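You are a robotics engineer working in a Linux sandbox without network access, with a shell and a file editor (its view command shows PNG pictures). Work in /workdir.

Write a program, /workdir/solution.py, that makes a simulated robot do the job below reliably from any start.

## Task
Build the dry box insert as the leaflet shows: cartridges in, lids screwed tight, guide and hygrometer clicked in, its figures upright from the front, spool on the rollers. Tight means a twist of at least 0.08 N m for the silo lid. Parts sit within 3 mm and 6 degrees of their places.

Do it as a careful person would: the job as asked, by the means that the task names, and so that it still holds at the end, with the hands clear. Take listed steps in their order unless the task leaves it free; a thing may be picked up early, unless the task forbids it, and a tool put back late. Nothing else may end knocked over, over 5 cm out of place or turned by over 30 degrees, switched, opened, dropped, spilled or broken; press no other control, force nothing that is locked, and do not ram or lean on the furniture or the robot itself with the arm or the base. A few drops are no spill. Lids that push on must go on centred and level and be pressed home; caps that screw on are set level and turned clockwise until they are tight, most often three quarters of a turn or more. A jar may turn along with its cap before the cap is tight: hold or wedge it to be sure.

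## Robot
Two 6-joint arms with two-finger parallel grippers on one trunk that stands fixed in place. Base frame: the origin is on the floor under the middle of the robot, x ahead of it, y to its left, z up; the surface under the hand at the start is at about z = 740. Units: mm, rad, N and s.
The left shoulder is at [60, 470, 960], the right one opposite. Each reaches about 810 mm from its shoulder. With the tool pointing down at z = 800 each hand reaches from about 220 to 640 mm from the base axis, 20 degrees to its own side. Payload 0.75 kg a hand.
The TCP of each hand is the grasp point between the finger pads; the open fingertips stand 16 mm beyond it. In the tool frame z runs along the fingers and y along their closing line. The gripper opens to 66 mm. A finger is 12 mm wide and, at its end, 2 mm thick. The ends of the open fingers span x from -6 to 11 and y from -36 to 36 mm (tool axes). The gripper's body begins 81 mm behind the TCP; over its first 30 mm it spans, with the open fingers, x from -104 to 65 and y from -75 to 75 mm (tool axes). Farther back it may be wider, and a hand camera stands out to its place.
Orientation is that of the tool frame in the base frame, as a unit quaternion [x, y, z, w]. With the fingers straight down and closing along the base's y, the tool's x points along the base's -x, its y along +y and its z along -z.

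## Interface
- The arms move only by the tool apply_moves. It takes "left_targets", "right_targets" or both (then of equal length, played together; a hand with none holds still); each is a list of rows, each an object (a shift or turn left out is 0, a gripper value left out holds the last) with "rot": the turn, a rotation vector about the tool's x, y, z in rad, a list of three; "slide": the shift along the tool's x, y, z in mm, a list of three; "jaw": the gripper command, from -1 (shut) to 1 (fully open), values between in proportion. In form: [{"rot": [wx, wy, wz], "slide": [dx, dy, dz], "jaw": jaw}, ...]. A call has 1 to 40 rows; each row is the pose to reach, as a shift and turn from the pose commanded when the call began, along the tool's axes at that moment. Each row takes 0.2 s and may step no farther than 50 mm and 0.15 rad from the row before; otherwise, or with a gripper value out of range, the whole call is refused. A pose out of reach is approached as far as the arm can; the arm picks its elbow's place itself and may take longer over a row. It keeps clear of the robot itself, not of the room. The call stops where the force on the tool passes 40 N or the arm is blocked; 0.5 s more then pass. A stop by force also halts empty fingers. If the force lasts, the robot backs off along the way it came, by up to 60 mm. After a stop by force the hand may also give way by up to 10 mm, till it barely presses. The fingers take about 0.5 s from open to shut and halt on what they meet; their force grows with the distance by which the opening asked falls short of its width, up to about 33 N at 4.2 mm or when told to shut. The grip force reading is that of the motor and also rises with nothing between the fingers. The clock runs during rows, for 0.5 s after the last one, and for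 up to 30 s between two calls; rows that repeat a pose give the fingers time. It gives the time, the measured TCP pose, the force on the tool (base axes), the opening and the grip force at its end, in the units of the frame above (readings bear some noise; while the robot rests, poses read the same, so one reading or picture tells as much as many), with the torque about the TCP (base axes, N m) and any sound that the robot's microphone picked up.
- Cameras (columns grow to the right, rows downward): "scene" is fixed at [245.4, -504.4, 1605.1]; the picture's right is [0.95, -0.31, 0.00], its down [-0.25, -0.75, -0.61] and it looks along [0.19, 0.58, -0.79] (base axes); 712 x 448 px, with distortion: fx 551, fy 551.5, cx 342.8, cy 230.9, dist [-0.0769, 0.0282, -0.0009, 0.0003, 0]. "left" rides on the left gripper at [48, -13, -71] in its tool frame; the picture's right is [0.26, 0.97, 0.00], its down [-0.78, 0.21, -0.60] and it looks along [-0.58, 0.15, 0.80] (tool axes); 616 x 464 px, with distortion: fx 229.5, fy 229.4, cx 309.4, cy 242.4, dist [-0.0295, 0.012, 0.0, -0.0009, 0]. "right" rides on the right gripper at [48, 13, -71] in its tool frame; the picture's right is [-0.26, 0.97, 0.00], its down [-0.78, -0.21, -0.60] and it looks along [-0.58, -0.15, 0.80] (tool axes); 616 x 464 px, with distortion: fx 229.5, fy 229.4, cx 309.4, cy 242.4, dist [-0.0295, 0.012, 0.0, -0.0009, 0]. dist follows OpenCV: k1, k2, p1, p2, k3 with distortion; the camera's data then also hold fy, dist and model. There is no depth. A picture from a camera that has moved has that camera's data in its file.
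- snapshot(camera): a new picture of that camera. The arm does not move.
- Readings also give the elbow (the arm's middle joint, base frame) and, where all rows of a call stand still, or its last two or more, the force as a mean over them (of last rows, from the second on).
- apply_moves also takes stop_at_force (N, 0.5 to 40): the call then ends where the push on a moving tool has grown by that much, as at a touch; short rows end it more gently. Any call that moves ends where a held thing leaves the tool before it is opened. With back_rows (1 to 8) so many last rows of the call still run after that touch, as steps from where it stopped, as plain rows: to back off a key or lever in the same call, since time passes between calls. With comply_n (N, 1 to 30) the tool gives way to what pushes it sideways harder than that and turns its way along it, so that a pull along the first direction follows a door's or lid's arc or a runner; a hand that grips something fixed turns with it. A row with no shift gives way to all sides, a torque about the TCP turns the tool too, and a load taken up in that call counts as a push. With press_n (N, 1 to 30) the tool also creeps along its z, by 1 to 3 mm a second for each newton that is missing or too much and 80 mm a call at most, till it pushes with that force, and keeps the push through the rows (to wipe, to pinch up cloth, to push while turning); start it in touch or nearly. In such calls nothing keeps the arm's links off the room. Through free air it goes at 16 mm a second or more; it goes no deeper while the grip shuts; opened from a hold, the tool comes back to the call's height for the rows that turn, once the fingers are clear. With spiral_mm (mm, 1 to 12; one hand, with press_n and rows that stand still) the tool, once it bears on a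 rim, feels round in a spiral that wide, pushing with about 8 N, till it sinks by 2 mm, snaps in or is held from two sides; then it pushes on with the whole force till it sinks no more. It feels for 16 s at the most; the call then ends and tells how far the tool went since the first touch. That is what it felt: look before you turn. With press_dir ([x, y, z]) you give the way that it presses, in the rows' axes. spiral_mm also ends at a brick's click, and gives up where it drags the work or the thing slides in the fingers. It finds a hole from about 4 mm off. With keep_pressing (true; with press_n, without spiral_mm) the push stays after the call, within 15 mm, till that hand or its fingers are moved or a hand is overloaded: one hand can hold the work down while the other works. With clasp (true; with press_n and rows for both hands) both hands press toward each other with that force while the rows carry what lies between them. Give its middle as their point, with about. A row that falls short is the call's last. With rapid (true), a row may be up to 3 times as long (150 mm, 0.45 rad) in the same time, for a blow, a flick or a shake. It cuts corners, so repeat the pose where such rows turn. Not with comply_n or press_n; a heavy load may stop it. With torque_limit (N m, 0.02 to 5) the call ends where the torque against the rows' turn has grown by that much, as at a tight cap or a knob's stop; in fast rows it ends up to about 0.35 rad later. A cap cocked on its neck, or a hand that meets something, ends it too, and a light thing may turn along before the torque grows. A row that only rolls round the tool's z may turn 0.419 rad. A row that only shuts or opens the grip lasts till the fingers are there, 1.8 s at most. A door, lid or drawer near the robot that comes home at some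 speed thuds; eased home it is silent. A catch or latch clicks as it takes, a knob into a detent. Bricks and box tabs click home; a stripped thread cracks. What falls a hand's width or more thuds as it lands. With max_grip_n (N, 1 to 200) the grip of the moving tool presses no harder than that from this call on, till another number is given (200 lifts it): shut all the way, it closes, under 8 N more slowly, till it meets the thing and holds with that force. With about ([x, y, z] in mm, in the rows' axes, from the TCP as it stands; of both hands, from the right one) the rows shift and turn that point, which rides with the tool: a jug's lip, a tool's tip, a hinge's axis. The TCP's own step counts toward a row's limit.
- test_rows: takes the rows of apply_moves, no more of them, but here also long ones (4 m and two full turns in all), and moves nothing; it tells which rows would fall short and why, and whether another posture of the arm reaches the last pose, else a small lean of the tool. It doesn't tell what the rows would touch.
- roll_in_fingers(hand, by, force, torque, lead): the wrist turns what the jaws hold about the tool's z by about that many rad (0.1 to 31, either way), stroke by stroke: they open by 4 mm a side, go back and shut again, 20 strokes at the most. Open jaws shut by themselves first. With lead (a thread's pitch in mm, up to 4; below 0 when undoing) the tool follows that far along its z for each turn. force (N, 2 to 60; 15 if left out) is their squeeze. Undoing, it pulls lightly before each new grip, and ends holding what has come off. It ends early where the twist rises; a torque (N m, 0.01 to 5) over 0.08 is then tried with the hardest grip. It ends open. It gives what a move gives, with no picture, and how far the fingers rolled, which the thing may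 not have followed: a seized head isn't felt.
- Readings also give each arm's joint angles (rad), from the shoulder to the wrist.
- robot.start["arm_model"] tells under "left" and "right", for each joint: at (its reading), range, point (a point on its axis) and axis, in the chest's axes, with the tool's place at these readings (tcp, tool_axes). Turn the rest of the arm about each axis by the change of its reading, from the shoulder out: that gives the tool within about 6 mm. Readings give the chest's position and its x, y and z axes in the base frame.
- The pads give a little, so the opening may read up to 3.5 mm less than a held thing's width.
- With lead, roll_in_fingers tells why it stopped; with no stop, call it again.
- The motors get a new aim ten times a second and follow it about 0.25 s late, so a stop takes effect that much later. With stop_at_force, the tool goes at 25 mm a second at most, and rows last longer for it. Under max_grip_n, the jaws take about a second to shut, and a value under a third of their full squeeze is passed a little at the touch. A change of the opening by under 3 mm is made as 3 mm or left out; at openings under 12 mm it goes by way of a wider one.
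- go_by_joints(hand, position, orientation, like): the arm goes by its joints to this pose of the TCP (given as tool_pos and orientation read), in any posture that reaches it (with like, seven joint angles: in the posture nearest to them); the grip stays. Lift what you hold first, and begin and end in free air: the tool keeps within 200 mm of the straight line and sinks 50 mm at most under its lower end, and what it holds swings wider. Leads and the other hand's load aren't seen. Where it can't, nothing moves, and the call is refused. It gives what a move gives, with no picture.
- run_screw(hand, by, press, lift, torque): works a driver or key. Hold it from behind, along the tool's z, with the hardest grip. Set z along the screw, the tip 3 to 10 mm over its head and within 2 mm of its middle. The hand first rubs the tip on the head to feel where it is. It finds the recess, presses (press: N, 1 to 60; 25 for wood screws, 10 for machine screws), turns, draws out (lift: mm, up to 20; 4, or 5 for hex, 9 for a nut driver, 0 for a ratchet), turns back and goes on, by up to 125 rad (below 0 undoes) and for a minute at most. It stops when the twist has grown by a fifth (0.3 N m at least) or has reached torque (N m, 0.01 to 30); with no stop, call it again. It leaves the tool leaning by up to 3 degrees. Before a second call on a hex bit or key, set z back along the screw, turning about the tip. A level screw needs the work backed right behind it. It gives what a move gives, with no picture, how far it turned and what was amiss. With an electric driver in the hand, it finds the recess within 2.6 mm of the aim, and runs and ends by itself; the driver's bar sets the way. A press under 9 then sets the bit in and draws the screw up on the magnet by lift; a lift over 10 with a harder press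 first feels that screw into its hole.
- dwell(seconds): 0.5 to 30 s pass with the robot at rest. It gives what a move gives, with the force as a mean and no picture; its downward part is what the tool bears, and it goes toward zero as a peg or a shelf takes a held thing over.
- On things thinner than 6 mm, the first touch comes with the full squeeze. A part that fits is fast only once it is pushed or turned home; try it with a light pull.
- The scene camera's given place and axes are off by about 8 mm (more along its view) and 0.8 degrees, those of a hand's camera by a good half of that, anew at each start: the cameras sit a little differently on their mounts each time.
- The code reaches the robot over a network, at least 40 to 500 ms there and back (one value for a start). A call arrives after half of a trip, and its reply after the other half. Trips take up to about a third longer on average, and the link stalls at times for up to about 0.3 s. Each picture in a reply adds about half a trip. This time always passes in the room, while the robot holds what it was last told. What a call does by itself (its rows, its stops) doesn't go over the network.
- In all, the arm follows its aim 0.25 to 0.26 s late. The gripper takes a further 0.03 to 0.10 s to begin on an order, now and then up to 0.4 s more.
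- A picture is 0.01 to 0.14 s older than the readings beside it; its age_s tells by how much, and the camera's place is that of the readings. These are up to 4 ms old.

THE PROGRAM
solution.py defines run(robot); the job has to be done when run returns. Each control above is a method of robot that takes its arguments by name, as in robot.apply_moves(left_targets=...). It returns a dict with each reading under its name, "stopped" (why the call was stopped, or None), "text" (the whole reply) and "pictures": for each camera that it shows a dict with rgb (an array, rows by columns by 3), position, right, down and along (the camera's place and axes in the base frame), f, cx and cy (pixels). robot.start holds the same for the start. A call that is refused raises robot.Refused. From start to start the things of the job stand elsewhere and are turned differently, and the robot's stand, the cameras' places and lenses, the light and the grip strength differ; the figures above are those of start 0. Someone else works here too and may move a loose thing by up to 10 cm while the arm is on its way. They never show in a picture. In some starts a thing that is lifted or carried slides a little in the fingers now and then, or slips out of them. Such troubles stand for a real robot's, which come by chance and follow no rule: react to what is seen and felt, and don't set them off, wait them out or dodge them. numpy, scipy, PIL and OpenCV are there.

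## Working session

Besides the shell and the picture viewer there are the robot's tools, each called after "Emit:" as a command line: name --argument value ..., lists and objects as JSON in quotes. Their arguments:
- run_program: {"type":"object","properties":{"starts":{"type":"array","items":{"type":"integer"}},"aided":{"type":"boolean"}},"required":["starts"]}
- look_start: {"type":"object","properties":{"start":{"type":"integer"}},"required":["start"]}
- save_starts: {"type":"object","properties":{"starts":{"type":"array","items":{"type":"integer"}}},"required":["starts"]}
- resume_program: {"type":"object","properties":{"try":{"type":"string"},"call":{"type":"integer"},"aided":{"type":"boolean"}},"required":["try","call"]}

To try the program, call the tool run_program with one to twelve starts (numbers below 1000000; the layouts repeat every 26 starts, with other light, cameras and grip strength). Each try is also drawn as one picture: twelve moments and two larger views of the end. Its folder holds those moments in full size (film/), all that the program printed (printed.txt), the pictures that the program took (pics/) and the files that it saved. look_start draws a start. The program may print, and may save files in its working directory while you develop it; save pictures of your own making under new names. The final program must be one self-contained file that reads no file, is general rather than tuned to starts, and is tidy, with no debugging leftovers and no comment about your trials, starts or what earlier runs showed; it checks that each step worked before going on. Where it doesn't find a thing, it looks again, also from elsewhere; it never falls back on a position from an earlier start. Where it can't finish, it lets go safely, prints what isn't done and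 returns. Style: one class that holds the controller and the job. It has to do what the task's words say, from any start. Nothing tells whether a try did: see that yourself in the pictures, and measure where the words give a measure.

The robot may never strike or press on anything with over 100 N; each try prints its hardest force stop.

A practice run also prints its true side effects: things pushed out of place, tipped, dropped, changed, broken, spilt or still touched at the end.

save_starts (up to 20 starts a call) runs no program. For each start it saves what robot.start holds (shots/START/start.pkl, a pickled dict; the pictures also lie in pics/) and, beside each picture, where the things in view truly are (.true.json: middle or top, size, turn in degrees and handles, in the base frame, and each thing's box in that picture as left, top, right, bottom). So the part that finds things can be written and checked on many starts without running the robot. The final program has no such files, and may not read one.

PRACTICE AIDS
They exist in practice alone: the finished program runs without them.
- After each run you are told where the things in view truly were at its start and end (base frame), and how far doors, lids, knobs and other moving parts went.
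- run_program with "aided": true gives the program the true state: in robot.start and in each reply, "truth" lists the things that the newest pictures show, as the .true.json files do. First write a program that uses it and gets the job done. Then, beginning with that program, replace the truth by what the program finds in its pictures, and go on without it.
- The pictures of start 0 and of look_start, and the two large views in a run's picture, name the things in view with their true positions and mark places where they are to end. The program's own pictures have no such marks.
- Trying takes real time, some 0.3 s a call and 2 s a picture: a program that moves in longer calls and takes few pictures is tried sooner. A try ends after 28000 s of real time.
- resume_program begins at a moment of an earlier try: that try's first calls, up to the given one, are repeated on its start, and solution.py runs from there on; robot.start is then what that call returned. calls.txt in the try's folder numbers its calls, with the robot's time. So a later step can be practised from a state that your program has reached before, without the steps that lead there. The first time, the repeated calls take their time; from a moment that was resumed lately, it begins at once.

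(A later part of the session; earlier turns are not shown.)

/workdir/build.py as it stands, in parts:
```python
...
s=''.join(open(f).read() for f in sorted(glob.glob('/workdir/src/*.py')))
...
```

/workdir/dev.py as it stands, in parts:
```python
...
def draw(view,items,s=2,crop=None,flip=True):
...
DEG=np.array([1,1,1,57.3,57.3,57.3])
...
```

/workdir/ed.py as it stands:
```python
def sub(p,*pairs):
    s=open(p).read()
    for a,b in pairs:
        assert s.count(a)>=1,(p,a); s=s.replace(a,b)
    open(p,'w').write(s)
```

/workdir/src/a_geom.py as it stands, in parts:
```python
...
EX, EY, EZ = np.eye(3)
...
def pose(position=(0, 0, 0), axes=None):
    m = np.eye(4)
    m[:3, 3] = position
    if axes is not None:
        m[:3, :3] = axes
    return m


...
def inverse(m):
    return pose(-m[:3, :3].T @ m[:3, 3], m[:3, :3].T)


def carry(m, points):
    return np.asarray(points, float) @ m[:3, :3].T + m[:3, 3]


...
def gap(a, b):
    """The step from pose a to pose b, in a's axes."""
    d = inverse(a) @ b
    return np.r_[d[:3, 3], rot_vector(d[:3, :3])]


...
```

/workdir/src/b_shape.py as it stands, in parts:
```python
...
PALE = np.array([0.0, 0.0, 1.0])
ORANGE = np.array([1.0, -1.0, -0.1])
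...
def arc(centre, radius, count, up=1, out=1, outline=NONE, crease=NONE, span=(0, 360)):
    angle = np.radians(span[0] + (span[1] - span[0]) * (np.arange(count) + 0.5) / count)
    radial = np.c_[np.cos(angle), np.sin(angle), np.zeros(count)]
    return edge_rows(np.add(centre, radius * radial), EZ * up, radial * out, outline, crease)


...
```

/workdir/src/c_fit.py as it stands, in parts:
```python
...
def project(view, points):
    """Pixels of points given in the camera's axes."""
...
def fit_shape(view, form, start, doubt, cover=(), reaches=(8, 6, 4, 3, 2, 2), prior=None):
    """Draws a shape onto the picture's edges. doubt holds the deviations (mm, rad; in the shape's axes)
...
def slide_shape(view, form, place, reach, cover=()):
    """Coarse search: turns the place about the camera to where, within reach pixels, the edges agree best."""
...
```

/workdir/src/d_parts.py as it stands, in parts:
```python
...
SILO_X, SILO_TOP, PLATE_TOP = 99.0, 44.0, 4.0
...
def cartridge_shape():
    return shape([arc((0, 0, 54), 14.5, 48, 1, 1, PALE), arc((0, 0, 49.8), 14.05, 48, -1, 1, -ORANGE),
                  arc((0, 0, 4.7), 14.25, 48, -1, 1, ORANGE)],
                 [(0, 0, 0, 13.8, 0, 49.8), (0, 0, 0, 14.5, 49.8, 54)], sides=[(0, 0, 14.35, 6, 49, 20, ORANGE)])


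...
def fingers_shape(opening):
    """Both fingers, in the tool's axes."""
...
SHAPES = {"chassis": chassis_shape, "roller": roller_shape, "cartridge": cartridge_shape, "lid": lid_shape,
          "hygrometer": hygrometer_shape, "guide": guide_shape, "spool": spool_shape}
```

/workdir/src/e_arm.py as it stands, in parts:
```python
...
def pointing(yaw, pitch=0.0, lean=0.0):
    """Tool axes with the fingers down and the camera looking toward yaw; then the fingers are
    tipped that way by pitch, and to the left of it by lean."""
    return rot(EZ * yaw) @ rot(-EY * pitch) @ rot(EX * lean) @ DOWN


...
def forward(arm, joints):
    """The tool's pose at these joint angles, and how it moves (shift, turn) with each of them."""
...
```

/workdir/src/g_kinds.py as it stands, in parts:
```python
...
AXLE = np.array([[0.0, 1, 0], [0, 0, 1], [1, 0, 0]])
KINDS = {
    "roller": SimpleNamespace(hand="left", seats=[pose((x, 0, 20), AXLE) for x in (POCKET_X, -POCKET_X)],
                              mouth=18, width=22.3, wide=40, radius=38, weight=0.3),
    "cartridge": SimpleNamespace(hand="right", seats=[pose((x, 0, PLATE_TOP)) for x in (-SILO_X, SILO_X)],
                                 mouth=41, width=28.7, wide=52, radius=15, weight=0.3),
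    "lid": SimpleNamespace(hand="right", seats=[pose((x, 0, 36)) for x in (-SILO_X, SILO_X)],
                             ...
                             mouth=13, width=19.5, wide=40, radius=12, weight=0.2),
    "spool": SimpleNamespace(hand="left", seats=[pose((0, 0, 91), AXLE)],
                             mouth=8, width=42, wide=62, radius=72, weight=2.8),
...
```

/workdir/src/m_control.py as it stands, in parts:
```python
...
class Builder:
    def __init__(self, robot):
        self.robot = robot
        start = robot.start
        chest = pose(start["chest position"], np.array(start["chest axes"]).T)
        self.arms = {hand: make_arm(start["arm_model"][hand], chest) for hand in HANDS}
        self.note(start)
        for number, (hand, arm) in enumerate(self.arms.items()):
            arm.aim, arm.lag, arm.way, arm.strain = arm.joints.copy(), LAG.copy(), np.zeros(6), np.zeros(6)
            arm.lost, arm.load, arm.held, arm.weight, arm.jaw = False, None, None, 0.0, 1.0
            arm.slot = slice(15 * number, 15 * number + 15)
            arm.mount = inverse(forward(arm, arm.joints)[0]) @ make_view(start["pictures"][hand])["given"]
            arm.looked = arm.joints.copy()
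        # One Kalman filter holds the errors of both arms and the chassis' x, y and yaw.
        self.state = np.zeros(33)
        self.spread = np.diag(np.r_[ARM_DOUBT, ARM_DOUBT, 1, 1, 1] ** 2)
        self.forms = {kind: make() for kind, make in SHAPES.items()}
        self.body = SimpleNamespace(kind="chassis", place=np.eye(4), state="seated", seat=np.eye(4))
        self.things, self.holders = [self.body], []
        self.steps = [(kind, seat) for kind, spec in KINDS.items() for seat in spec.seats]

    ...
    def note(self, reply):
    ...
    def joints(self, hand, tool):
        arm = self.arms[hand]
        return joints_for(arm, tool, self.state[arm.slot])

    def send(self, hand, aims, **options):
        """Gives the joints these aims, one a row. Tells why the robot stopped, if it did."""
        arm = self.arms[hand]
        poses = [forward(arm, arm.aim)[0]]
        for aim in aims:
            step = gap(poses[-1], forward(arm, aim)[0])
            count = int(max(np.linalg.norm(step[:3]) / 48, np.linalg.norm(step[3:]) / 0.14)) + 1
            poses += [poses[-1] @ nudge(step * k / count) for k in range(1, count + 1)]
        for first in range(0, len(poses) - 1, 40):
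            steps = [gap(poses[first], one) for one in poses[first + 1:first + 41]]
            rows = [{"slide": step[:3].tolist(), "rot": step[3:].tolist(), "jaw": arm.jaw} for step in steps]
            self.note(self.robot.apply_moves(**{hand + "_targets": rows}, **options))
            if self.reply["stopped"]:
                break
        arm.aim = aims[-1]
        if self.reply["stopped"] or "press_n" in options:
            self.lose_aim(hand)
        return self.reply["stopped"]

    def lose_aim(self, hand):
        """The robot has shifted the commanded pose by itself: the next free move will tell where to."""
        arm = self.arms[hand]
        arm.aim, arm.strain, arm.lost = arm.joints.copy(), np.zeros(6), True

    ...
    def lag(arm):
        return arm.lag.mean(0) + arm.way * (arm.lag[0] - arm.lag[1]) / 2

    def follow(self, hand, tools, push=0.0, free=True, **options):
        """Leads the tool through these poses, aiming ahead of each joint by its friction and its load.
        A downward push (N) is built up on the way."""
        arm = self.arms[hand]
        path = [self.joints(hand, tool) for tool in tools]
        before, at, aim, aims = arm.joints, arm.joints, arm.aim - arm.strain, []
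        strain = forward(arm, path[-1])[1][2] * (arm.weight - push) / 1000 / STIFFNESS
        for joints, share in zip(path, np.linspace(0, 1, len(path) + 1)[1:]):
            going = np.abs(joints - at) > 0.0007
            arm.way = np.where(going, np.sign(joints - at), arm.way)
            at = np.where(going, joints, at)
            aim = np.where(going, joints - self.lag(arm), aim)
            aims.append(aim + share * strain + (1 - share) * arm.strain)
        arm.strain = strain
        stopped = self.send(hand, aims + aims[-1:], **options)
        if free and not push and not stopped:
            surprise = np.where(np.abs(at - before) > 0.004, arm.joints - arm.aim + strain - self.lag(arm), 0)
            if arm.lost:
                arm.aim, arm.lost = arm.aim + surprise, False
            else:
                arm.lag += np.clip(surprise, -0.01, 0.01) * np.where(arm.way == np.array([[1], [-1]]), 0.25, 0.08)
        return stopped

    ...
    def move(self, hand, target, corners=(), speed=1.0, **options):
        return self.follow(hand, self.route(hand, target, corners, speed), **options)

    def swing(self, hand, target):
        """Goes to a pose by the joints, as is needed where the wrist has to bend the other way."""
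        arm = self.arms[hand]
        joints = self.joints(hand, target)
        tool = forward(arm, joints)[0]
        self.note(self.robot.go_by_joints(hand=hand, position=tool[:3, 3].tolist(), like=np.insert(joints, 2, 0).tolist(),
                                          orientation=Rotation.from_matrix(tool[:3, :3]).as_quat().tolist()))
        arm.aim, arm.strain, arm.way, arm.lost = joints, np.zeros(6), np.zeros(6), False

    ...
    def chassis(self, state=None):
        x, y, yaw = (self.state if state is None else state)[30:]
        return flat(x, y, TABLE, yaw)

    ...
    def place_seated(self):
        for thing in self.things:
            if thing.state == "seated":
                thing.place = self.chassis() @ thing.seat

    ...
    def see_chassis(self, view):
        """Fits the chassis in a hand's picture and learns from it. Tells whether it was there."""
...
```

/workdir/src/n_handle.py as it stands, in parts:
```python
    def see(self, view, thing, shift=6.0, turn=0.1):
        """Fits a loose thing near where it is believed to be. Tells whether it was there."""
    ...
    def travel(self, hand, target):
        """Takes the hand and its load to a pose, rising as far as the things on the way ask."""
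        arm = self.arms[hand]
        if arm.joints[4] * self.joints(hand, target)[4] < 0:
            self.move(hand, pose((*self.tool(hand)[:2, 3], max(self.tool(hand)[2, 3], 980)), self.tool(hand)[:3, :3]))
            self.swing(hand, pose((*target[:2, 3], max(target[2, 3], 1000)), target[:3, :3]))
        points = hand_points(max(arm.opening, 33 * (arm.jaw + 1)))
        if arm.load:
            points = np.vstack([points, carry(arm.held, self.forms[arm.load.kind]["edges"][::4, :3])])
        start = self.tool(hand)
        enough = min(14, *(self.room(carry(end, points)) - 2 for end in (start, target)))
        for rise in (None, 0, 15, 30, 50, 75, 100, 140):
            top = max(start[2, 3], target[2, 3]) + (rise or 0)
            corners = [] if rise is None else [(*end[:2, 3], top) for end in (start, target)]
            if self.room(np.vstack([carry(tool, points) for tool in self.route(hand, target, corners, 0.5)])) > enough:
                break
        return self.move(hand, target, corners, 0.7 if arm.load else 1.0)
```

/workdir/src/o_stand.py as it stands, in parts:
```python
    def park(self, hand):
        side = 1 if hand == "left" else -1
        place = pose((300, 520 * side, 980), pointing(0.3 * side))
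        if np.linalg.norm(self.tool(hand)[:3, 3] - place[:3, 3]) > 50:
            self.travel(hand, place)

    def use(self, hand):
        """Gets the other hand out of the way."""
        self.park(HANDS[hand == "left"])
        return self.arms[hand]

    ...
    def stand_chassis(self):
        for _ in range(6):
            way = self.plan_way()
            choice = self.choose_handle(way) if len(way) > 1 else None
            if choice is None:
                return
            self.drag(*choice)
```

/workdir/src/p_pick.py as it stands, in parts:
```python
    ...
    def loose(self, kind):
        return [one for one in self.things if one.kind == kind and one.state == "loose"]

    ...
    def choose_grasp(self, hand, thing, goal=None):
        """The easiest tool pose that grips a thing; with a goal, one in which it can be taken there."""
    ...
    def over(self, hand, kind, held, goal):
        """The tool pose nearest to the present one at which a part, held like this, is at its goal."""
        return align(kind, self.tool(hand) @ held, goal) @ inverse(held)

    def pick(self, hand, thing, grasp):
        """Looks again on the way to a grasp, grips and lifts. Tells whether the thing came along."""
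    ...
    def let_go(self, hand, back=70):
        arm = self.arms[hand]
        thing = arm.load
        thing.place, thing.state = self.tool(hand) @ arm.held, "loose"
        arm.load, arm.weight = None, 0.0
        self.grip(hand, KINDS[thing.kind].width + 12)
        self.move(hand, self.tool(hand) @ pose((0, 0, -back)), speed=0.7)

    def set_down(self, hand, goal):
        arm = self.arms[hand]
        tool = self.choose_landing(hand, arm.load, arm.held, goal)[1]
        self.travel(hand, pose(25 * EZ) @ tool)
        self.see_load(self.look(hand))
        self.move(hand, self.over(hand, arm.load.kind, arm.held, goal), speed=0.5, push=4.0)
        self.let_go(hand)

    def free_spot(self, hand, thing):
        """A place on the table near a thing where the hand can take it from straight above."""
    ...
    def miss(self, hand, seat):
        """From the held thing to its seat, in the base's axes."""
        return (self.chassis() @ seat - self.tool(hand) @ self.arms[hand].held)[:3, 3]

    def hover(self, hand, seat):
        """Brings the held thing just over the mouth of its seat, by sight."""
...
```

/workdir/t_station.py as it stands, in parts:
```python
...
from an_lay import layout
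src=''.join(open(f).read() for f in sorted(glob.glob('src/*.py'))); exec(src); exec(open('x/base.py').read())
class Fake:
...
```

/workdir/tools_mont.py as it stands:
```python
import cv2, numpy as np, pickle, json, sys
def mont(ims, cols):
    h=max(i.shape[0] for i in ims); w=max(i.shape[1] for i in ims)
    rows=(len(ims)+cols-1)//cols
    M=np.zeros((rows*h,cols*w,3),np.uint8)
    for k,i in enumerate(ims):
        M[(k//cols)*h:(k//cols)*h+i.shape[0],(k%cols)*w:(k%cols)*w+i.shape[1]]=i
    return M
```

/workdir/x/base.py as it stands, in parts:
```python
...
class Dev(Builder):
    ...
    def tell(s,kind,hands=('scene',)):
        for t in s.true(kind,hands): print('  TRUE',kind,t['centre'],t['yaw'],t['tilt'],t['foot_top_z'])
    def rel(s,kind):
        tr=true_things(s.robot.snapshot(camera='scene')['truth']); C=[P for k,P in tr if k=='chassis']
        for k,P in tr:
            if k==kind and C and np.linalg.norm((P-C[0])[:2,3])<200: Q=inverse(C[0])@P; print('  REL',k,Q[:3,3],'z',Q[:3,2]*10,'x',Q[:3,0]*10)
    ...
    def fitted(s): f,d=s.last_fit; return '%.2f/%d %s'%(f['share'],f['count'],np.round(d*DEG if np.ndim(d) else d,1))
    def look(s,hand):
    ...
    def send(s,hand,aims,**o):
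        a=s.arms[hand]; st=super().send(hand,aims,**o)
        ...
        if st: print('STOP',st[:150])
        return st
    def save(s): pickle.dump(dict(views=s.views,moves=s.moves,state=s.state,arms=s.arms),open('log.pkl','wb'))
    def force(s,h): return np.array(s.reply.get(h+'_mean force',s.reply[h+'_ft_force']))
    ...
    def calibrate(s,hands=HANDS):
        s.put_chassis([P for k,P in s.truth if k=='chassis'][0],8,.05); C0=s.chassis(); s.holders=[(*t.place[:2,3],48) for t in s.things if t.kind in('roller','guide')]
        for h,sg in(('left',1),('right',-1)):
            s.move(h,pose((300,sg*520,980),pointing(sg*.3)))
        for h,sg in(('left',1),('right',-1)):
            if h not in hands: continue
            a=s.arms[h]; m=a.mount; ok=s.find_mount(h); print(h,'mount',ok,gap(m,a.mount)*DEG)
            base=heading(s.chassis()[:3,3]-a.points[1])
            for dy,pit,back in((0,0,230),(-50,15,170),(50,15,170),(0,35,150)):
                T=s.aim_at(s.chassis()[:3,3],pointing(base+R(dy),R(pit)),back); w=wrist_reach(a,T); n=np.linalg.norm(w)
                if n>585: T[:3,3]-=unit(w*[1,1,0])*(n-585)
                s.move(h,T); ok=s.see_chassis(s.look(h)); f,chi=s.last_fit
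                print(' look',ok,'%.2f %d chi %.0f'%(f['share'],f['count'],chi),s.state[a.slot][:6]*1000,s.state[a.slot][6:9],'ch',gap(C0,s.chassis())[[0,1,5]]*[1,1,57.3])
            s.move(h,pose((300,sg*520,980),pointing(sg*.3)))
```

View /workdir/v/a.png

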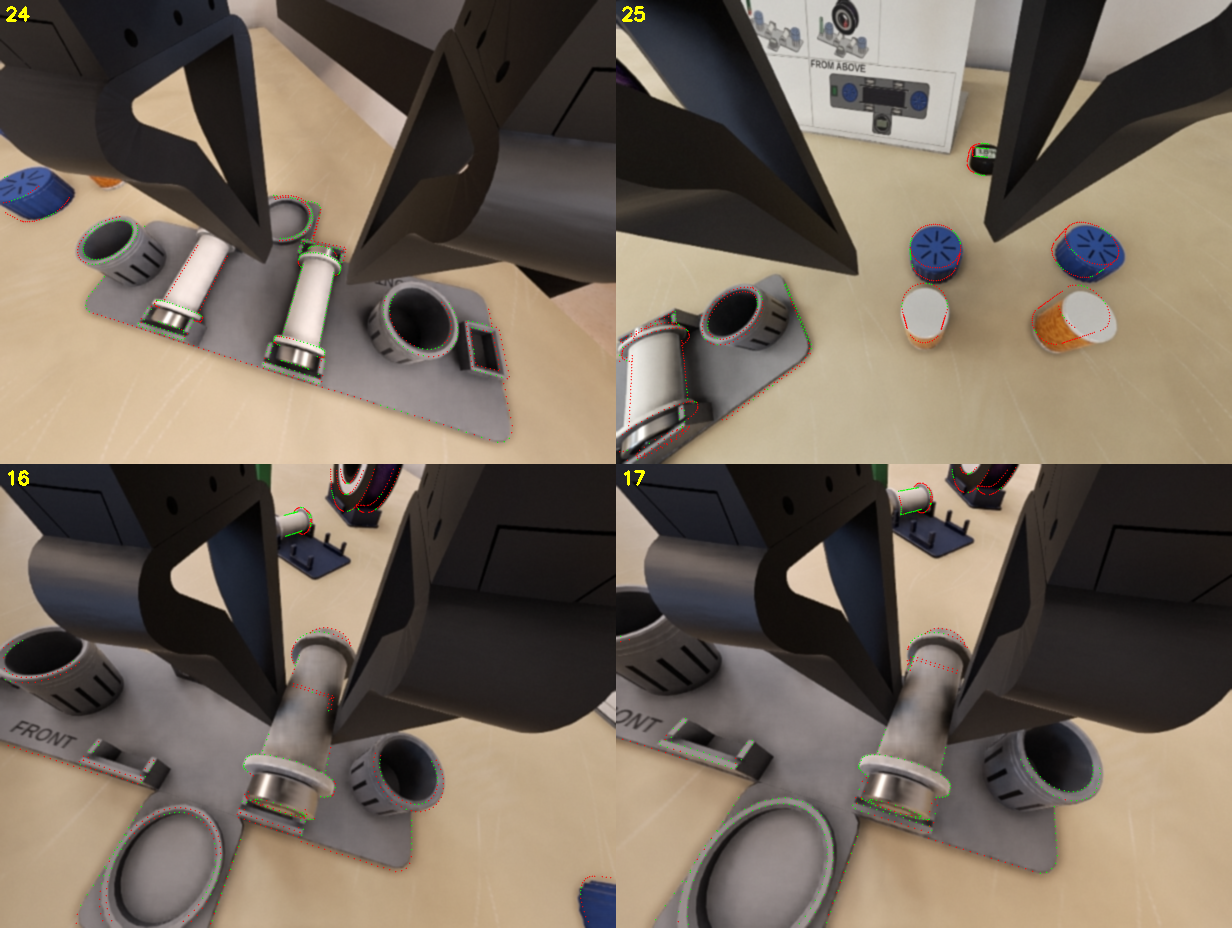

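```bash
cd /workdir; cat > vz.py <<'EOF'
# usage: vz.py kind radius scale cols run:idx ...  zoomed refit of nearest thing of kind
from dev import *
F={k:m() for k,m in SHAPES.items()}; kind=sys.argv[1]; rad=int(sys.argv[2]); sc=int(sys.argv[3]); ims=[]; cache={}
def load(run,i):
    if run not in cache: cache[run]=pickle.load(open(glob.glob(f'runs/{run}*')[0]+'/log.pkl','rb'))
    v=dict(cache[run]['views'][i]); v['image']=v['rgb'].astype(np.float32); v['cover']=[(fingers_shape(v['opening'])[1],inverse(v['mount']),1.5)]; return v
for a in sys.argv[5:]:
    run,i=a.split(':'); raw=i.endswith('r'); v=load(run,int(i.rstrip('r')))
    if v['held'] and v['held'][0]==kind: C=inverse(v['mount'])@v['held'][1]
    else: C=min((inverse(v['cam'])@P for k,P,st in v['things'] if k==kind),key=lambda C:np.linalg.norm((v['mount']@C)[:2,3]))
    cover=[(F[k],inverse(v['cam'])@P,.5) for k,P,st in v['things'] if k=='chassis']
    f=fit_shape(v,F[kind],slide_shape(v,F[kind],C,16,cover)[0],[4,4,2,.03,.03,.05],cover,prior=C); print(a,'%.2f/%d'%(f['share'],f['count']),gap(C,f['place'])*DEG)
    mid=F[kind]['edges'][:,:3].mean(0); px=project(v,carry(f['place'],mid))
    ims.append(draw(v,[] if raw else [(F[kind],f['place'],cover)],sc,(*px,rad)))
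cv2.imwrite('v/a.png',mont(ims,int(sys.argv[4])))
EOF
python3 vz.py cartridge 70 3 3 012_start1:25 012_start6:25 012_start6:26 012_start6:27 012_start6:27r 012_start6:29
```

```text
012_start1:25 0.55/46 [ 1.83 -4.28  1.75 -0.71 -0.37 -0.01]
012_start6:25 0.61/51 [ 1.29  2.19  1.95  0.04 -0.11 -0.01]
012_start6:26 0.76/64 [ 0.07 -0.31  1.87  0.61  0.01  0.01]
012_start6:27 0.76/64 [-0.28 -0.11  2.29  0.76 -0.55  0.  ]
012_start6:27r 0.76/64 [-0.28 -0.11  2.29  0.76 -0.55  0.  ]
012_start6:29 0.83/59 [ 0.26 -0.03  1.08  1.25 -0.65 -0.  ]
```

View /workdir/v/a.png

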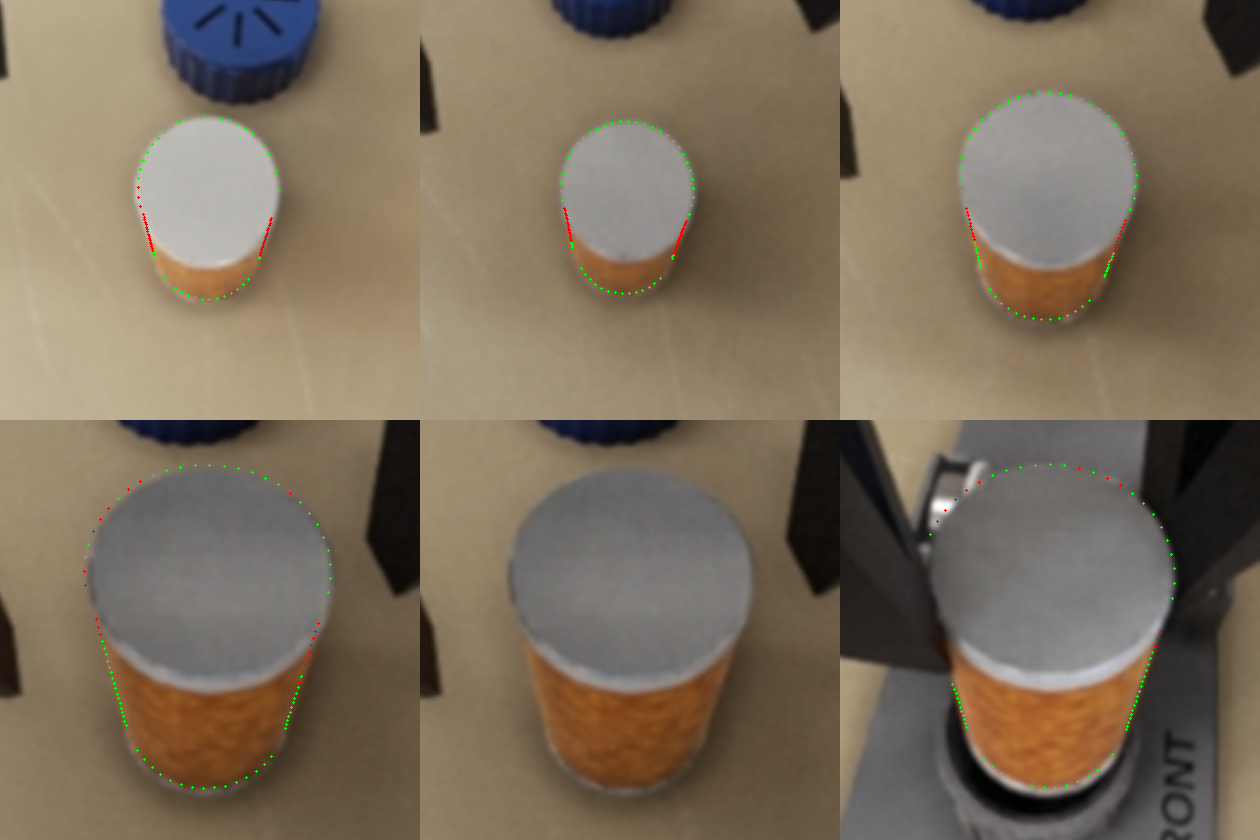

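```bash
cd /workdir; cat an_m.py; python3 an_m.py 012_start1 left 6 | cut -c1-220
```

```text
from dev import *
np.set_printoptions(precision=1,suppress=True,linewidth=220,formatter={'float':lambda x:'%6.1f'%x})
D=pickle.load(open(glob.glob(f'runs/{sys.argv[1]}*')[0]+'/log.pkl','rb')); h=sys.argv[2]; M=[m for m in D['moves'] if m['hand']==h]
for i,(p,m) in list(enumerate(zip(M,M[1:])))[int(sys.argv[3]):int(sys.argv[4]) if len(sys.argv)>4 else None]:
    c=lambda v:np.clip(v*1000,-999,999); r=m['read']
    print(i,'%2d'%m['n'],'dq',c(m['joints']-p['joints']),'lag',c(m['joints']-m['aim']),'F',r[h+'_ft_force'],r[h+'_tool_pos'],r[h+'_opening'],r['clock'])
6  1 dq [   2.4    5.6  -10.4   -2.9    7.3    5.0] lag [   1.3    1.5   -1.3   10.5    3.0   -1.2] F [-10.7, 5.9, 0.3] [543.6, 184.7, 851.0] 40.1 83.3
7  5 dq [  -0.1   46.6   66.8    3.0 -110.0  -13.0] lag [   2.1   -4.9   -5.0    5.7    4.4    4.7] F [1.4, -1.9, 3.4] [541.2, 185.6, 805.5] 40.1 85.3
8  5 dq [   0.3   68.3    6.0    0.1  -73.1   -6.0] lag [   2.6   -0.1  -13.3    8.7    8.7    1.4] F [0.4, 0.1, 2.1] [541.9, 185.0, 765.5] 40.1 87.5
9  1 dq [  -0.3    1.4    0.2   -0.1    0.5    0.0] lag [   2.3    1.3  -13.1    8.6    9.2    1.4] F [-3.0, 2.3, 4.5] [541.6, 185.4, 764.7] 20.3 88.9
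10  4 dq [  -0.0  -47.1   -7.0    2.0   54.0   -1.0] lag [   2.2   26.0   10.7   10.6   -6.0    0.4] F [1.7, -0.6, -4.8] [541.3, 185.1, 793.1] 20.3 90.4
11 15 dq [ 448.4  161.9 -399.5  -60.9   60.6  937.0] lag [  -0.8    5.3  -12.4    1.9   11.0   -4.5] F [-8.5, 13.0, -0.1] [417.6, -44.9, 819.5] 20.3 94.1
12  5 dq [   0.4   12.6   58.8    2.1  -74.6    2.0] lag [   2.5   -8.8   -5.5    4.0    7.4   -2.5] F [1.8, -2.1, 2.0] [416.3, -44.5, 794.6] 20.3 96.2
13  4 dq [  -3.7   36.3    0.1   -4.2  -25.5    0.0] lag [  -1.1    5.9  -16.1    5.4   15.4   -5.2] F [-8.6, 12.4, 0.8] [418.0, -41.6, 772.8] 20.3 98.0
14  3 dq [  -0.2   16.4  -28.8   -0.1    2.0    0.0] lag [  -0.4   -3.3   -4.5   -0.5    9.2    0.7] F [-5.2, 7.2, 2.8] [420.3, -44.7, 771.9] 20.3 99.3
15  1 dq [   0.1    3.8   -2.5    6.0   -1.0   -0.0] lag [  -0.3    0.5   -6.9    5.6    8.2    0.7] F [-7.9, 12.4, 1.0] [419.4, -45.5, 770.3] 34.4 100.4
16  6 dq [   2.6 -150.5   71.0    0.5   82.3    0.0] lag [  -5.2   43.1  -41.9    6.0   16.6   -6.3] F [8.8, -12.2, -1.7] [412.6, -38.1, 837.9] 34.4 102.3
17 12 dq [-413.5  163.1 -312.3 -133.5  616.2 -919.0] lag [  -2.4   19.7  -34.2   12.1   20.5   -5.3] F [6.2, -3.1, 0.6] [535.4, 208.6, 843.2] 34.4 105.9
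18  1 dq [  -0.2   -1.1    4.6    0.0   -2.7    0.0] lag [  -2.5   18.6  -29.5   12.1   17.8   -5.3] F [-0.4, -0.8, -0.1] [535.3, 208.8, 842.5] 40.5 107.0
19  5 dq [  -6.2 -112.0  362.4    4.8 -250.1   18.0] lag [   2.8   36.7  -24.8   12.7   13.4   -8.9] F [14.7, -8.9, -2.8] [524.9, 220.3, 801.0] 40.5 108.9
20  5 dq [ -12.6  -20.5  160.0   -1.5 -150.3   14.0] lag [   4.6   21.6   -2.8   12.7   -2.9   -9.7] F [9.2, -6.8, -1.5] [518.5, 232.3, 766.1] 40.3 111.0
21  1 dq [  -0.7   -0.3    0.5   -0.2    0.6    5.0] lag [   3.9   21.4   -2.4   12.4   -2.3   -4.7] F [10.2, -6.8, -0.1] [518.5, 232.8, 766.2] 20.5 112.5
22  4 dq [  -2.8  -50.3   -8.8   -0.2   50.9  -14.0] lag [   1.1   27.4    1.1   12.3    0.2   -6.3] F [7.0, -4.5, -3.5] [520.7, 233.3, 797.0] 20.5 114.0
23 39 dq [ 464.1 -137.9  143.5  170.0 -290.5 -999.0] lag [  -4.6   -3.9    2.9    1.4    1.7    5.6] F [-5.6, 10.1, 0.3] [356.7, 3.2, 822.7] 20.5 122.5
24  5 dq [   1.8   39.4   22.1   -5.1  -62.6  -10.0] lag [  -4.8   -3.9  -12.5    6.0    8.3   -1.3] F [1.1, -1.0, 2.3] [356.6, 3.2, 794.7] 20.5 124.7
25  4 dq [   3.3   23.8   10.5   -1.6  -31.8    0.0] lag [  -1.8   -2.7  -11.8    0.5   11.3   -1.3] F [-0.6, 1.4, 2.2] [354.7, 3.2, 778.6] 20.5 126.8
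26  3 dq [  -1.0   15.7   -4.1    4.7  -16.0   -0.0] lag [   0.7   -2.2    0.2    4.0    7.4   -1.3] F [-3.6, 5.3, 1.9] [355.3, 1.7, 771.1] 20.5 128.1
27  3 dq [   1.3    0.7    8.3   -4.9  -14.7    3.0] lag [   2.0  -10.1  -11.1    5.1    8.3   -4.1] F [-4.3, 5.9, 7.1] [355.5, 1.7, 768.5] 20.5 129.4
28  1 dq [  -0.1    6.5   -0.5   -5.0   -0.7    0.0] lag [   1.9   -3.5  -11.6    0.0    7.7   -4.1] F [0.5, 0.9, 1.9] [355.8, 3.0, 765.0] 34.6 130.4
29  6 dq [   5.5 -107.3  -43.9   -4.2  149.3    5.0] lag [   0.9   27.0   -2.8   -1.6    6.4    4.7] F [-0.2, -0.1, -4.5] [354.4, 1.4, 836.6] 34.6 132.4
30 28 dq [-999.0 -999.0  999.0   36.9  -14.1  999.0] lag [  -8.3    8.5   22.3   20.7  -15.5  -18.5] F [-0.7, -0.8, -4.1] [300.6, 520.9, 979.0] 34.6 140.2
```

```bash
cd /workdir; python3 - <<'EOF'
from ed import sub
sub('src/g_kinds.py',("pose((x, 0, 20), AXLE)","pose((x, 0, 22), AXLE)"),("mouth=18","mouth=16"),("pose((x, 0, PLATE_TOP)) for x in (-SILO_X","pose((x, 0, 5)) for x in (-SILO_X"),("mouth=41","mouth=40"),("pose((0, 0, 91), AXLE)","pose((0, 0, 92.7), AXLE)"))
sub('src/d_parts.py',('''[arc((0, 0, 54), 14.5, 48, 1, 1, PALE), arc((0, 0, 49.8), 14.05, 48, -1, 1, -ORANGE),
                  arc((0, 0, 4.7), 14.25, 48, -1, 1, ORANGE)],
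                 [(0, 0, 0, 13.8, 0, 49.8), (0, 0, 0, 14.5, 49.8, 54)], sides=[(0, 0, 14.35, 6, 49, 20, ORANGE)])''',
'''[arc((0, 0, 54), 14.5, 48, 1, 1, GREY), arc((0, 0, 50), 14.5, 48, -1, 1, -ORANGE),
                  arc((0, 0, 4.7), 14.25, 48, -1, 1, ORANGE)],
                 [(0, 0, 0, 13.8, 0, 50), (0, 0, 0, 14.7, 50, 54)], sides=[(0, 0, 14.25, 6, 44, 14, ORANGE)])'''))
sub('src/b_shape.py',("PALE = ","GREY = np.array([-0.6, 0.0, 1.0])\nPALE = "))
sub('src/m_control.py',("arm.lost, arm.load, arm.held, arm.weight, arm.jaw = False,","arm.lost, arm.load, arm.held, arm.weight, arm.jaw = True,"),
('''        if self.reply["stopped"] or "press_n" in options:''','''        if self.reply["stopped"] or "press_n" in options or "out of reach" in self.reply["text"]:'''),
('''            if arm.lost:
                arm.aim, arm.lost = arm.aim + surprise, False
''','''            if arm.lost:
                arm.aim = arm.aim + surprise
'''),
('''        joints = self.joints(hand, target)
        tool = forward(arm, joints)[0]
''','''        joints = self.joints(hand, target) - arm.lag.mean(0)
        tool = forward(arm, joints)[0]
'''))
sub('src/n_handle.py',('''        if arm.joints[4] * self.joints''','''        if arm.lost:
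            self.swing(hand, self.tool(hand))
        if arm.joints[4] * self.joints'''))
sub('x/base.py',("            s.move(h,pose((300,sg*520,980),pointing(sg*.3)))\n        for h","            s.park(h)\n        for h"),
("    def save(s)","""    def follow(s,hand,tools,*a,**o):
        st=super().follow(hand,tools,*a,**o); s.moves[-1].update(err=(s.tool(hand)-tools[-1])[:3,3],turn=gap(tools[-1],s.tool(hand))[3:],dist=np.linalg.norm((tools[-1]-tools[0])[:3,3]),kw=o,lost=s.arms[hand].lost,strain=s.arms[hand].strain); return st
    def swing(s,hand,target):
        t=s.reply['clock']; super().swing(hand,target); print('  swing',hand,'%.1fs'%(s.reply['clock']-t),(s.tool(hand)-target)[:3,3])
    def said(s): return ' | '.join(l for l in s.reply['text'].splitlines() if not l.startswith(('left_','right_','chest','clock')))
    def save(s)"""))
EOF
cat > x/e5.py <<'EOF'
def run(robot):
    b=Dev(robot); b.calibrate()
    try:
        b.stand_chassis(); print('chassis',b.state[30:]*[1,1,57.3]); b.tell('chassis'); nl=0
        for kind,seat in list(b.steps)[2:8]:
            h=KINDS[kind].hand; a=b.use(h); spec=KINDS[kind]
            opts=[(b.choose_grasp(h,t),t) for t in b.loose(kind)]
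            g,t=max([o for o in opts if o[0] is not None],key=lambda o:-o[0][2,2])
            if h=='right' and g[2,2]>-.999:
                ok=b.pick(h,t,g); print(kind,'fetched',ok,a.opening,b.fitted(),'view',len(b.views))
                if not ok: continue
                b.set_down(h,b.free_spot(h,t))
            ok=b.pick(h,t,b.choose_grasp(h,t,b.chassis()@seat)); print(kind,'picked',ok,a.opening,b.fitted(),'view',len(b.views))
            if not ok: continue
            b.hover(h,seat)
            for z in (spec.mouth-7,3,-3):
                b.move(h,b.over(h,kind,a.held,pose(z*EZ)@b.chassis()@seat),speed=.5,free=False); print('  z',z,'miss',b.miss(h,seat),'F',b.force(h),b.said())
                if b.miss(h,seat)[2]<-z-4: break
            if kind in('hygrometer','guide'):
                for push in(10,20,30):
                    b.move(h,b.over(h,kind,a.held,b.chassis()@seat),push=push); print('  push',push,'miss',b.miss(h,seat),'F',b.force(h),b.said())
                b.move(h,b.tool(h),free=False)
            if kind=='lid':
                nl+=1; b.rel('lid'); print('roll',a.joints[5])
                if nl==1:
                    b.note(robot.roll_in_fingers(hand=h,by=12,force=20,torque=.2,lead=3)); b.lose_aim(h); print(b.reply['text'])
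                else:
                    for k in range(4):
                        n=min(int((2.8-a.joints[5])/.15),12)
                        if n<1: break
                        st=b.send(h,[a.aim+[0,0,0,0,0,.139*i] for i in range(1,n+1)],press_n=8,torque_limit=.15); print(' stroke',a.joints[5],b.miss(h,seat),b.force(h),b.reply[h+'_wrist_torque'],b.said()); b.rel('lid')
                        if st: break
                b.rel('lid'); b.tell('chassis')
            b.let_go(h); t.state='seated'; t.seat=seat; b.place_seated()
            v=b.look(h); b.see_chassis(v); t.play=(5,.1); ok=b.see(v,t); print('  seen',ok,b.fitted(),(inverse(b.chassis())@t.place)[:3,3]); b.place_seated()
        b.park('left')
        for k in('cartridge','lid','hygrometer','guide'): b.rel(k)
    finally: b.save()
EOF
python3 build.py x/base.py x/e5.py
```

```text
1246 lines
```

Emit:
run_program --starts '[1,7]' --aided true

```text
start 1: the program ran to its end; ended at 217 s after 131 calls; force stops 0; side effects: none; picture: runs/013_start1/film.png
truly, at the start (base frame, mm): insert chassis middle [468.0, -37.0, 762.0], turned 22.0 degrees; spool roller middle [516.0, 236.0, 760.0], turned 26.0 degrees; spool roller middle [540.0, 186.0, 760.0], turned 26.0 degrees; desiccant cartridge middle [500.0, -205.0, 767.0], turned -91.0 degrees; desiccant cartridge middle [525.0, -304.0, 767.0], turned -123.0 degrees; sample spool middle [673.0, 336.0, 815.0], turned -94.0 degrees; silo lid middle [561.0, -199.0, 754.0], turned 100.0 degrees; silo lid middle [600.0, -334.0, 754.0], turned 61.0 degrees; hygrometer middle [715.0, -229.0, 750.0], turned -83.0 degrees; filament guide middle [494.0, 283.0, 785.0], turned -64.0 degrees; roller rest middle [519.0, 230.0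, 750.0], turned -64.0 degrees
truly, at the end (base frame, mm): insert chassis middle [356.0, -31.0, 762.0], turned -37.0 degrees; spool roller middle [516.0, 236.0, 760.0], turned 26.0 degrees; spool roller middle [540.0, 186.0, 760.0], turned 26.0 degrees; desiccant cartridge middle [308.0, 39.0, 772.0], turned -137.0 degrees; desiccant cartridge middle [466.0, -79.0, 772.0], turned -19.0 degrees; sample spool middle [673.0, 336.0, 815.0], turned -94.0 degrees; silo lid middle [628.0, -205.0, 754.0], turned 100.0 degrees; silo lid middle [600.0, -334.0, 754.0], turned 61.0 degrees; hygrometer middle [346.0, -75.0, 756.0], turned -37.0 degrees; filament guide middle [494.0, 283.0, 785.0], turned -64.0 degrees; roller rest middle [519.0, 230.0, 750.0], turned -64.0 degrees
ut the tool's z of: [1.571, -4.363]
  z -3 miss [ 0.6  0.4 -1.5] F [-2.9 -6.4 10.2] right joints allow a turn about the tool's z of: [1.571, -4.363]
  seen True 0.88/46 [-1.5 -0.4  2.6 -0.1  0.9  0. ] [-100.5   -0.4    7.6]
cartridge picked True 28.3 0.92/84 [ 0.  -0.4  1.9  0.1  0.  -0. ] view 22
   load True 0.86/63 [ 0.7 -0.6  1.2  0.1 -0.  -0. ] chassis True 0.77/199 2.7 miss [ -0.9   2.4 -75.7]
   load True 0.79/58 [ 0.   0.1 -0.2  0.  -0.1 -0. ] chassis True 0.60/135 0.8 miss [ -1.2  -0.8 -47. ]
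  z 33 miss [ -0.7   0.7 -32.6] F [ 0.  -0.6  2.3] right joints allow a turn about the tool's z of: [4.363, -1.745]
  z 3 miss [-0.6  0.4 -5.4] F [ 3.   2.1 10.3] right joints allow a turn about the tool's z of: [4.363, -1.745]
  z -3 miss [-0.9  0.1 -5.3] F [-1.4 -3.9 14.1] right joints allow a turn about the tool's z of: [4.363, -1.745]
  seen True 0.87/45 [ 0.8 -0.7  3.3 -0.5 -0.7  0. ] [99.8 -0.7  8.3]
lid picked False 65.9 0.00/0 [ 0.  0.  0. -0. -0.  0.] view 27
lid picked False 65.9 0.00/0 [ 0.  0.  0.  0. -0.  0.] view 28
hygrometer fetched True 39.3 0.76/109 [ 0.1 -0.4  1.   0.1 -0.1 -0.2] view 31
  swing right 2.4s [ 1.1 -1.2  0.9]
hygrometer picked True 39.3 0.45/63 [ 0.3 -0.6 -0.3  0.1 -0.1  0.3] view 35
  swing right 0.9s [0.9 0.8 0.7]
   load True 0.71/83 [ 1.2  1.9 -9.3 -2.7 -0.1 -0.2] chassis True 0.67/143 1.8 miss [ -1.1  -1.9 -33.7]
   load True 0.83/96 [ 0.8  1.2 -1.2  1.6 -1.5 -0.5] chassis True 0.66/152 0.8 miss [ -0.6   0.1 -15. ]
  z 1 miss [-1.4 -0.8 -1.7] F [-4.5 -4.5  1. ] right joints allow a turn about the tool's z of: [2.793, -3.316]
  z 3 miss [-1.6 -0.7 -1.1] F [-1.9 -3.4  0.9] right joints allow a turn about the tool's z of: [2.793, -3.316]
  z -3 miss [-1.7 -0.9  0.9] F [-4.2 -5.8  3.8] right joints allow a turn about the tool's z of: [2.793, -3.316]
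  push 10 miss [-1.3 -0.4  1. ] F [6.5 9.4 1.6] right joints allow a turn about the tool's z of: [2.793, -3.316]
  push 20 miss [-1.4 -0.4  0.9] F [3.6 3.8 8.4] right joints allow a turn about the tool's z of: [2.793, -3.316]
  push 30 miss [-1.3 -0.1  1. ] F [ 4.1  4.7 15.6] right joints allow a turn about the tool's z of: [2.793, -3.316]
  seen True 0.90/106 [-1.8  1.4 -0.1  2.6  6.9  0.5] [ -1.8 -66.6   3.9]
guide picked False 40.1 0.57/21 [ 0.8 -2.2 -0.   0.   0.  -0.4] view 39
  REL cartridge [-99.   0.   5.] z [ 0.  0. 10.] x [-1.7 -9.8  0. ]
  REL cartridge [98.2  0.9  5. ] z [ 0.  0. 10.] x [9.5 3.1 0. ]
  REL hygrometer [ -0.  -68.2   6. ] z [ 0.  0. 10.] x [10. -0.  0.]

start 7: the program crashed; ended at 257 s after 121 calls; force stops 0; side effects: db gauge is still touched; picture: runs/013_start7/film.png
truly, at the start (base frame, mm): insert chassis middle [366.0, 13.0, 762.0], turned -30.0 degrees; spool roller middle [428.0, 308.0, 760.0], turned -2.0 degrees; spool roller middle [426.0, 253.0, 760.0], turned -2.0 degrees; desiccant cartridge middle [417.0, -193.0, 767.0], turned -106.0 degrees; desiccant cartridge middle [489.0, -229.0, 767.0], turned -76.0 degrees; sample spool middle [641.0, 314.0, 815.0], turned -98.0 degrees; silo lid middle [563.0, -184.0, 754.0], turned -64.0 degrees; silo lid middle [662.0, -282.0, 754.0], turned 139.0 degrees; hygrometer middle [623.0, -102.0, 750.0], turned 34.0 degrees; filament guide middle [429.0, 360.0, 785.0], turned -92.0 degrees; roller rest middle [427.0, 302.0, 750.0], turned -92.0 degrees; spool chock middle [641.0, 314.0, 752.0], turned -98.0 degrees
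truly, at the end (base frame, mm): insert chassis middle [353.0, -29.0, 762.0], turned -29.0 degrees; spool roller middle [428.0, 308.0, 760.0], turned -2.0 degrees; spool roller middle [426.0, 253.0, 760.0], turned -2.0 degrees; desiccant cartridge middle [503.0, -168.0, 767.0], turned -112.0 degrees; desiccant cartridge middle [489.0, -229.0, 767.0], turned -76.0 degrees; sample spool middle [641.0, 314.0, 815.0], turned -98.0 degrees; silo lid middle [296.0, 33.0, 793.0], turned 143.0 degrees; silo lid middle [469.0, -62.0, 792.0], turned 141.0 degrees; hygrometer middle [623.0, -104.0, 778.0], turned 34.0 degrees; filament guide middle [429.0, 360.0, 785.0], turned -92.0 degrees; leaflet middle [829.0, 153.0, 873.0], turned -81.0 degrees; roller rest middle [427.0, 302.0, 750.0], turned -92.0 degrees; spool chock middle [641.0, 314.0, 752.0], turned -98.0 degrees
0.62/86 0.6 miss [  1.    0.2 -28.5]
  z 15 miss [  0.7  -1.2 -16.1] F [-0.3 -0.2  2.7] right joints allow a turn about the tool's z of: [4.538, -1.396]
  z 3 miss [-0.2 -1.8 -9.7] F [ 0.9  1.6 12.1] right joints allow a turn about the tool's z of: [4.538, -1.396]
  REL lid [-98.9   0.5  40. ] z [ 0.  0. 10.] x [-9.9  1.4  0. ]
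  REL lid [98.   2.1 44. ] z [ 0.  0. 10.] x [5.7 8.2 0. ]
roll -1.5619997294133918
 stroke 0.09899987017616486 [-0.1 -0.7 -4.5] [-8.  -9.4  7.3] [0.34, 0.18, 0.03] right joints allow a turn about the tool's z of: [2.967, -3.142]
  REL lid [-99.8  -0.   40. ] z [ 0.  0. 10.] x [-9.9  1.4  0. ]
  REL lid [99.   0.4 40. ] z [ 0.  0. 10.] x [ 7.8 -6.3  0. ]
 stroke 1.769999484506812 [-1.7 -1.4 -3.4] [0.8 1.1 9.2] [-0.21, 0.52, 0.0] right joints allow a turn about the tool's z of: [1.222, -4.712]
  REL lid [-98.4  -0.4  40. ] z [ 0.  0. 10.] x [-9.9  1.4  0. ]
  REL lid [99.4 -0.5 39. ] z [ 0.  0. 10.] x [-7.1 -7.1  0. ]
 stroke 2.601999644241356 [-2.1 -1.1 -2.5] [ 0.6 -0.2  9.7] [-0.15, 0.78, 0.04] right joints allow a turn about the tool's z of: [0.349, -5.585]
  REL lid [-98.4  -0.4  40. ] z [ 0.  0. 10.] x [-9.9  1.4  0. ]
  REL lid [99.4 -0.5 39. ] z [ 0.  0. 10.] x [-10.    0.3   0. ]
 stroke 2.741999627549491 [-2.1 -1.1 -2.4] [0.4 0.1 9.4] [-0.05, 0.73, 0.02] right joints allow a turn about the tool's z of: [0.175, -5.76]
  REL lid [-98.4  -0.4  40. ] z [ 0.  0. 10.] x [-9.9  1.4  0. ]
  REL lid [99.4 -0.5 38. ] z [ 0.  0. 10.] x [-9.8  1.7  0. ]
  REL lid [-98.4  -0.4  40. ] z [ 0.  0. 10.] x [-9.9  1.4  0. ]
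  REL lid [99.   0.4 38. ] z [ 0.  0. 10.] x [-9.8  1.7  0. ]
  TRUE chassis [353.0, -29.0, 762.0] -29.0 0 [740.0, 785.0]
  seen True 0.85/99 [-0.1  1.4  4.6  0.7  0.4 -0. ] [98.9  1.4 40.6]
  swing right 1.1s [ 0.5 -0.2 -0.5]
hygrometer fetched True 39.2 0.87/124 [-0.6  0.   0.7 -0.1  0.2  0.1] view 35
Traceback (most recent call last):
  File "solution.py", line 1220, in run
    b.set_down(h,b.free_spot(h,t))
    ~~~~~~~~~~^^^^^^^^^^^^^^^^^^^^
  File "solution.py", line 1111, in set_down
    self.travel(hand, pose(25 * EZ) @ tool)
                      ~~~~~~~~~~~~~~^~~~~~
ValueError: matmul: Input operand 1 does not have enough dimensions (has 0, gufunc core with signature (n?,k),(k,m?)->(n?,m?) requires 1)
```

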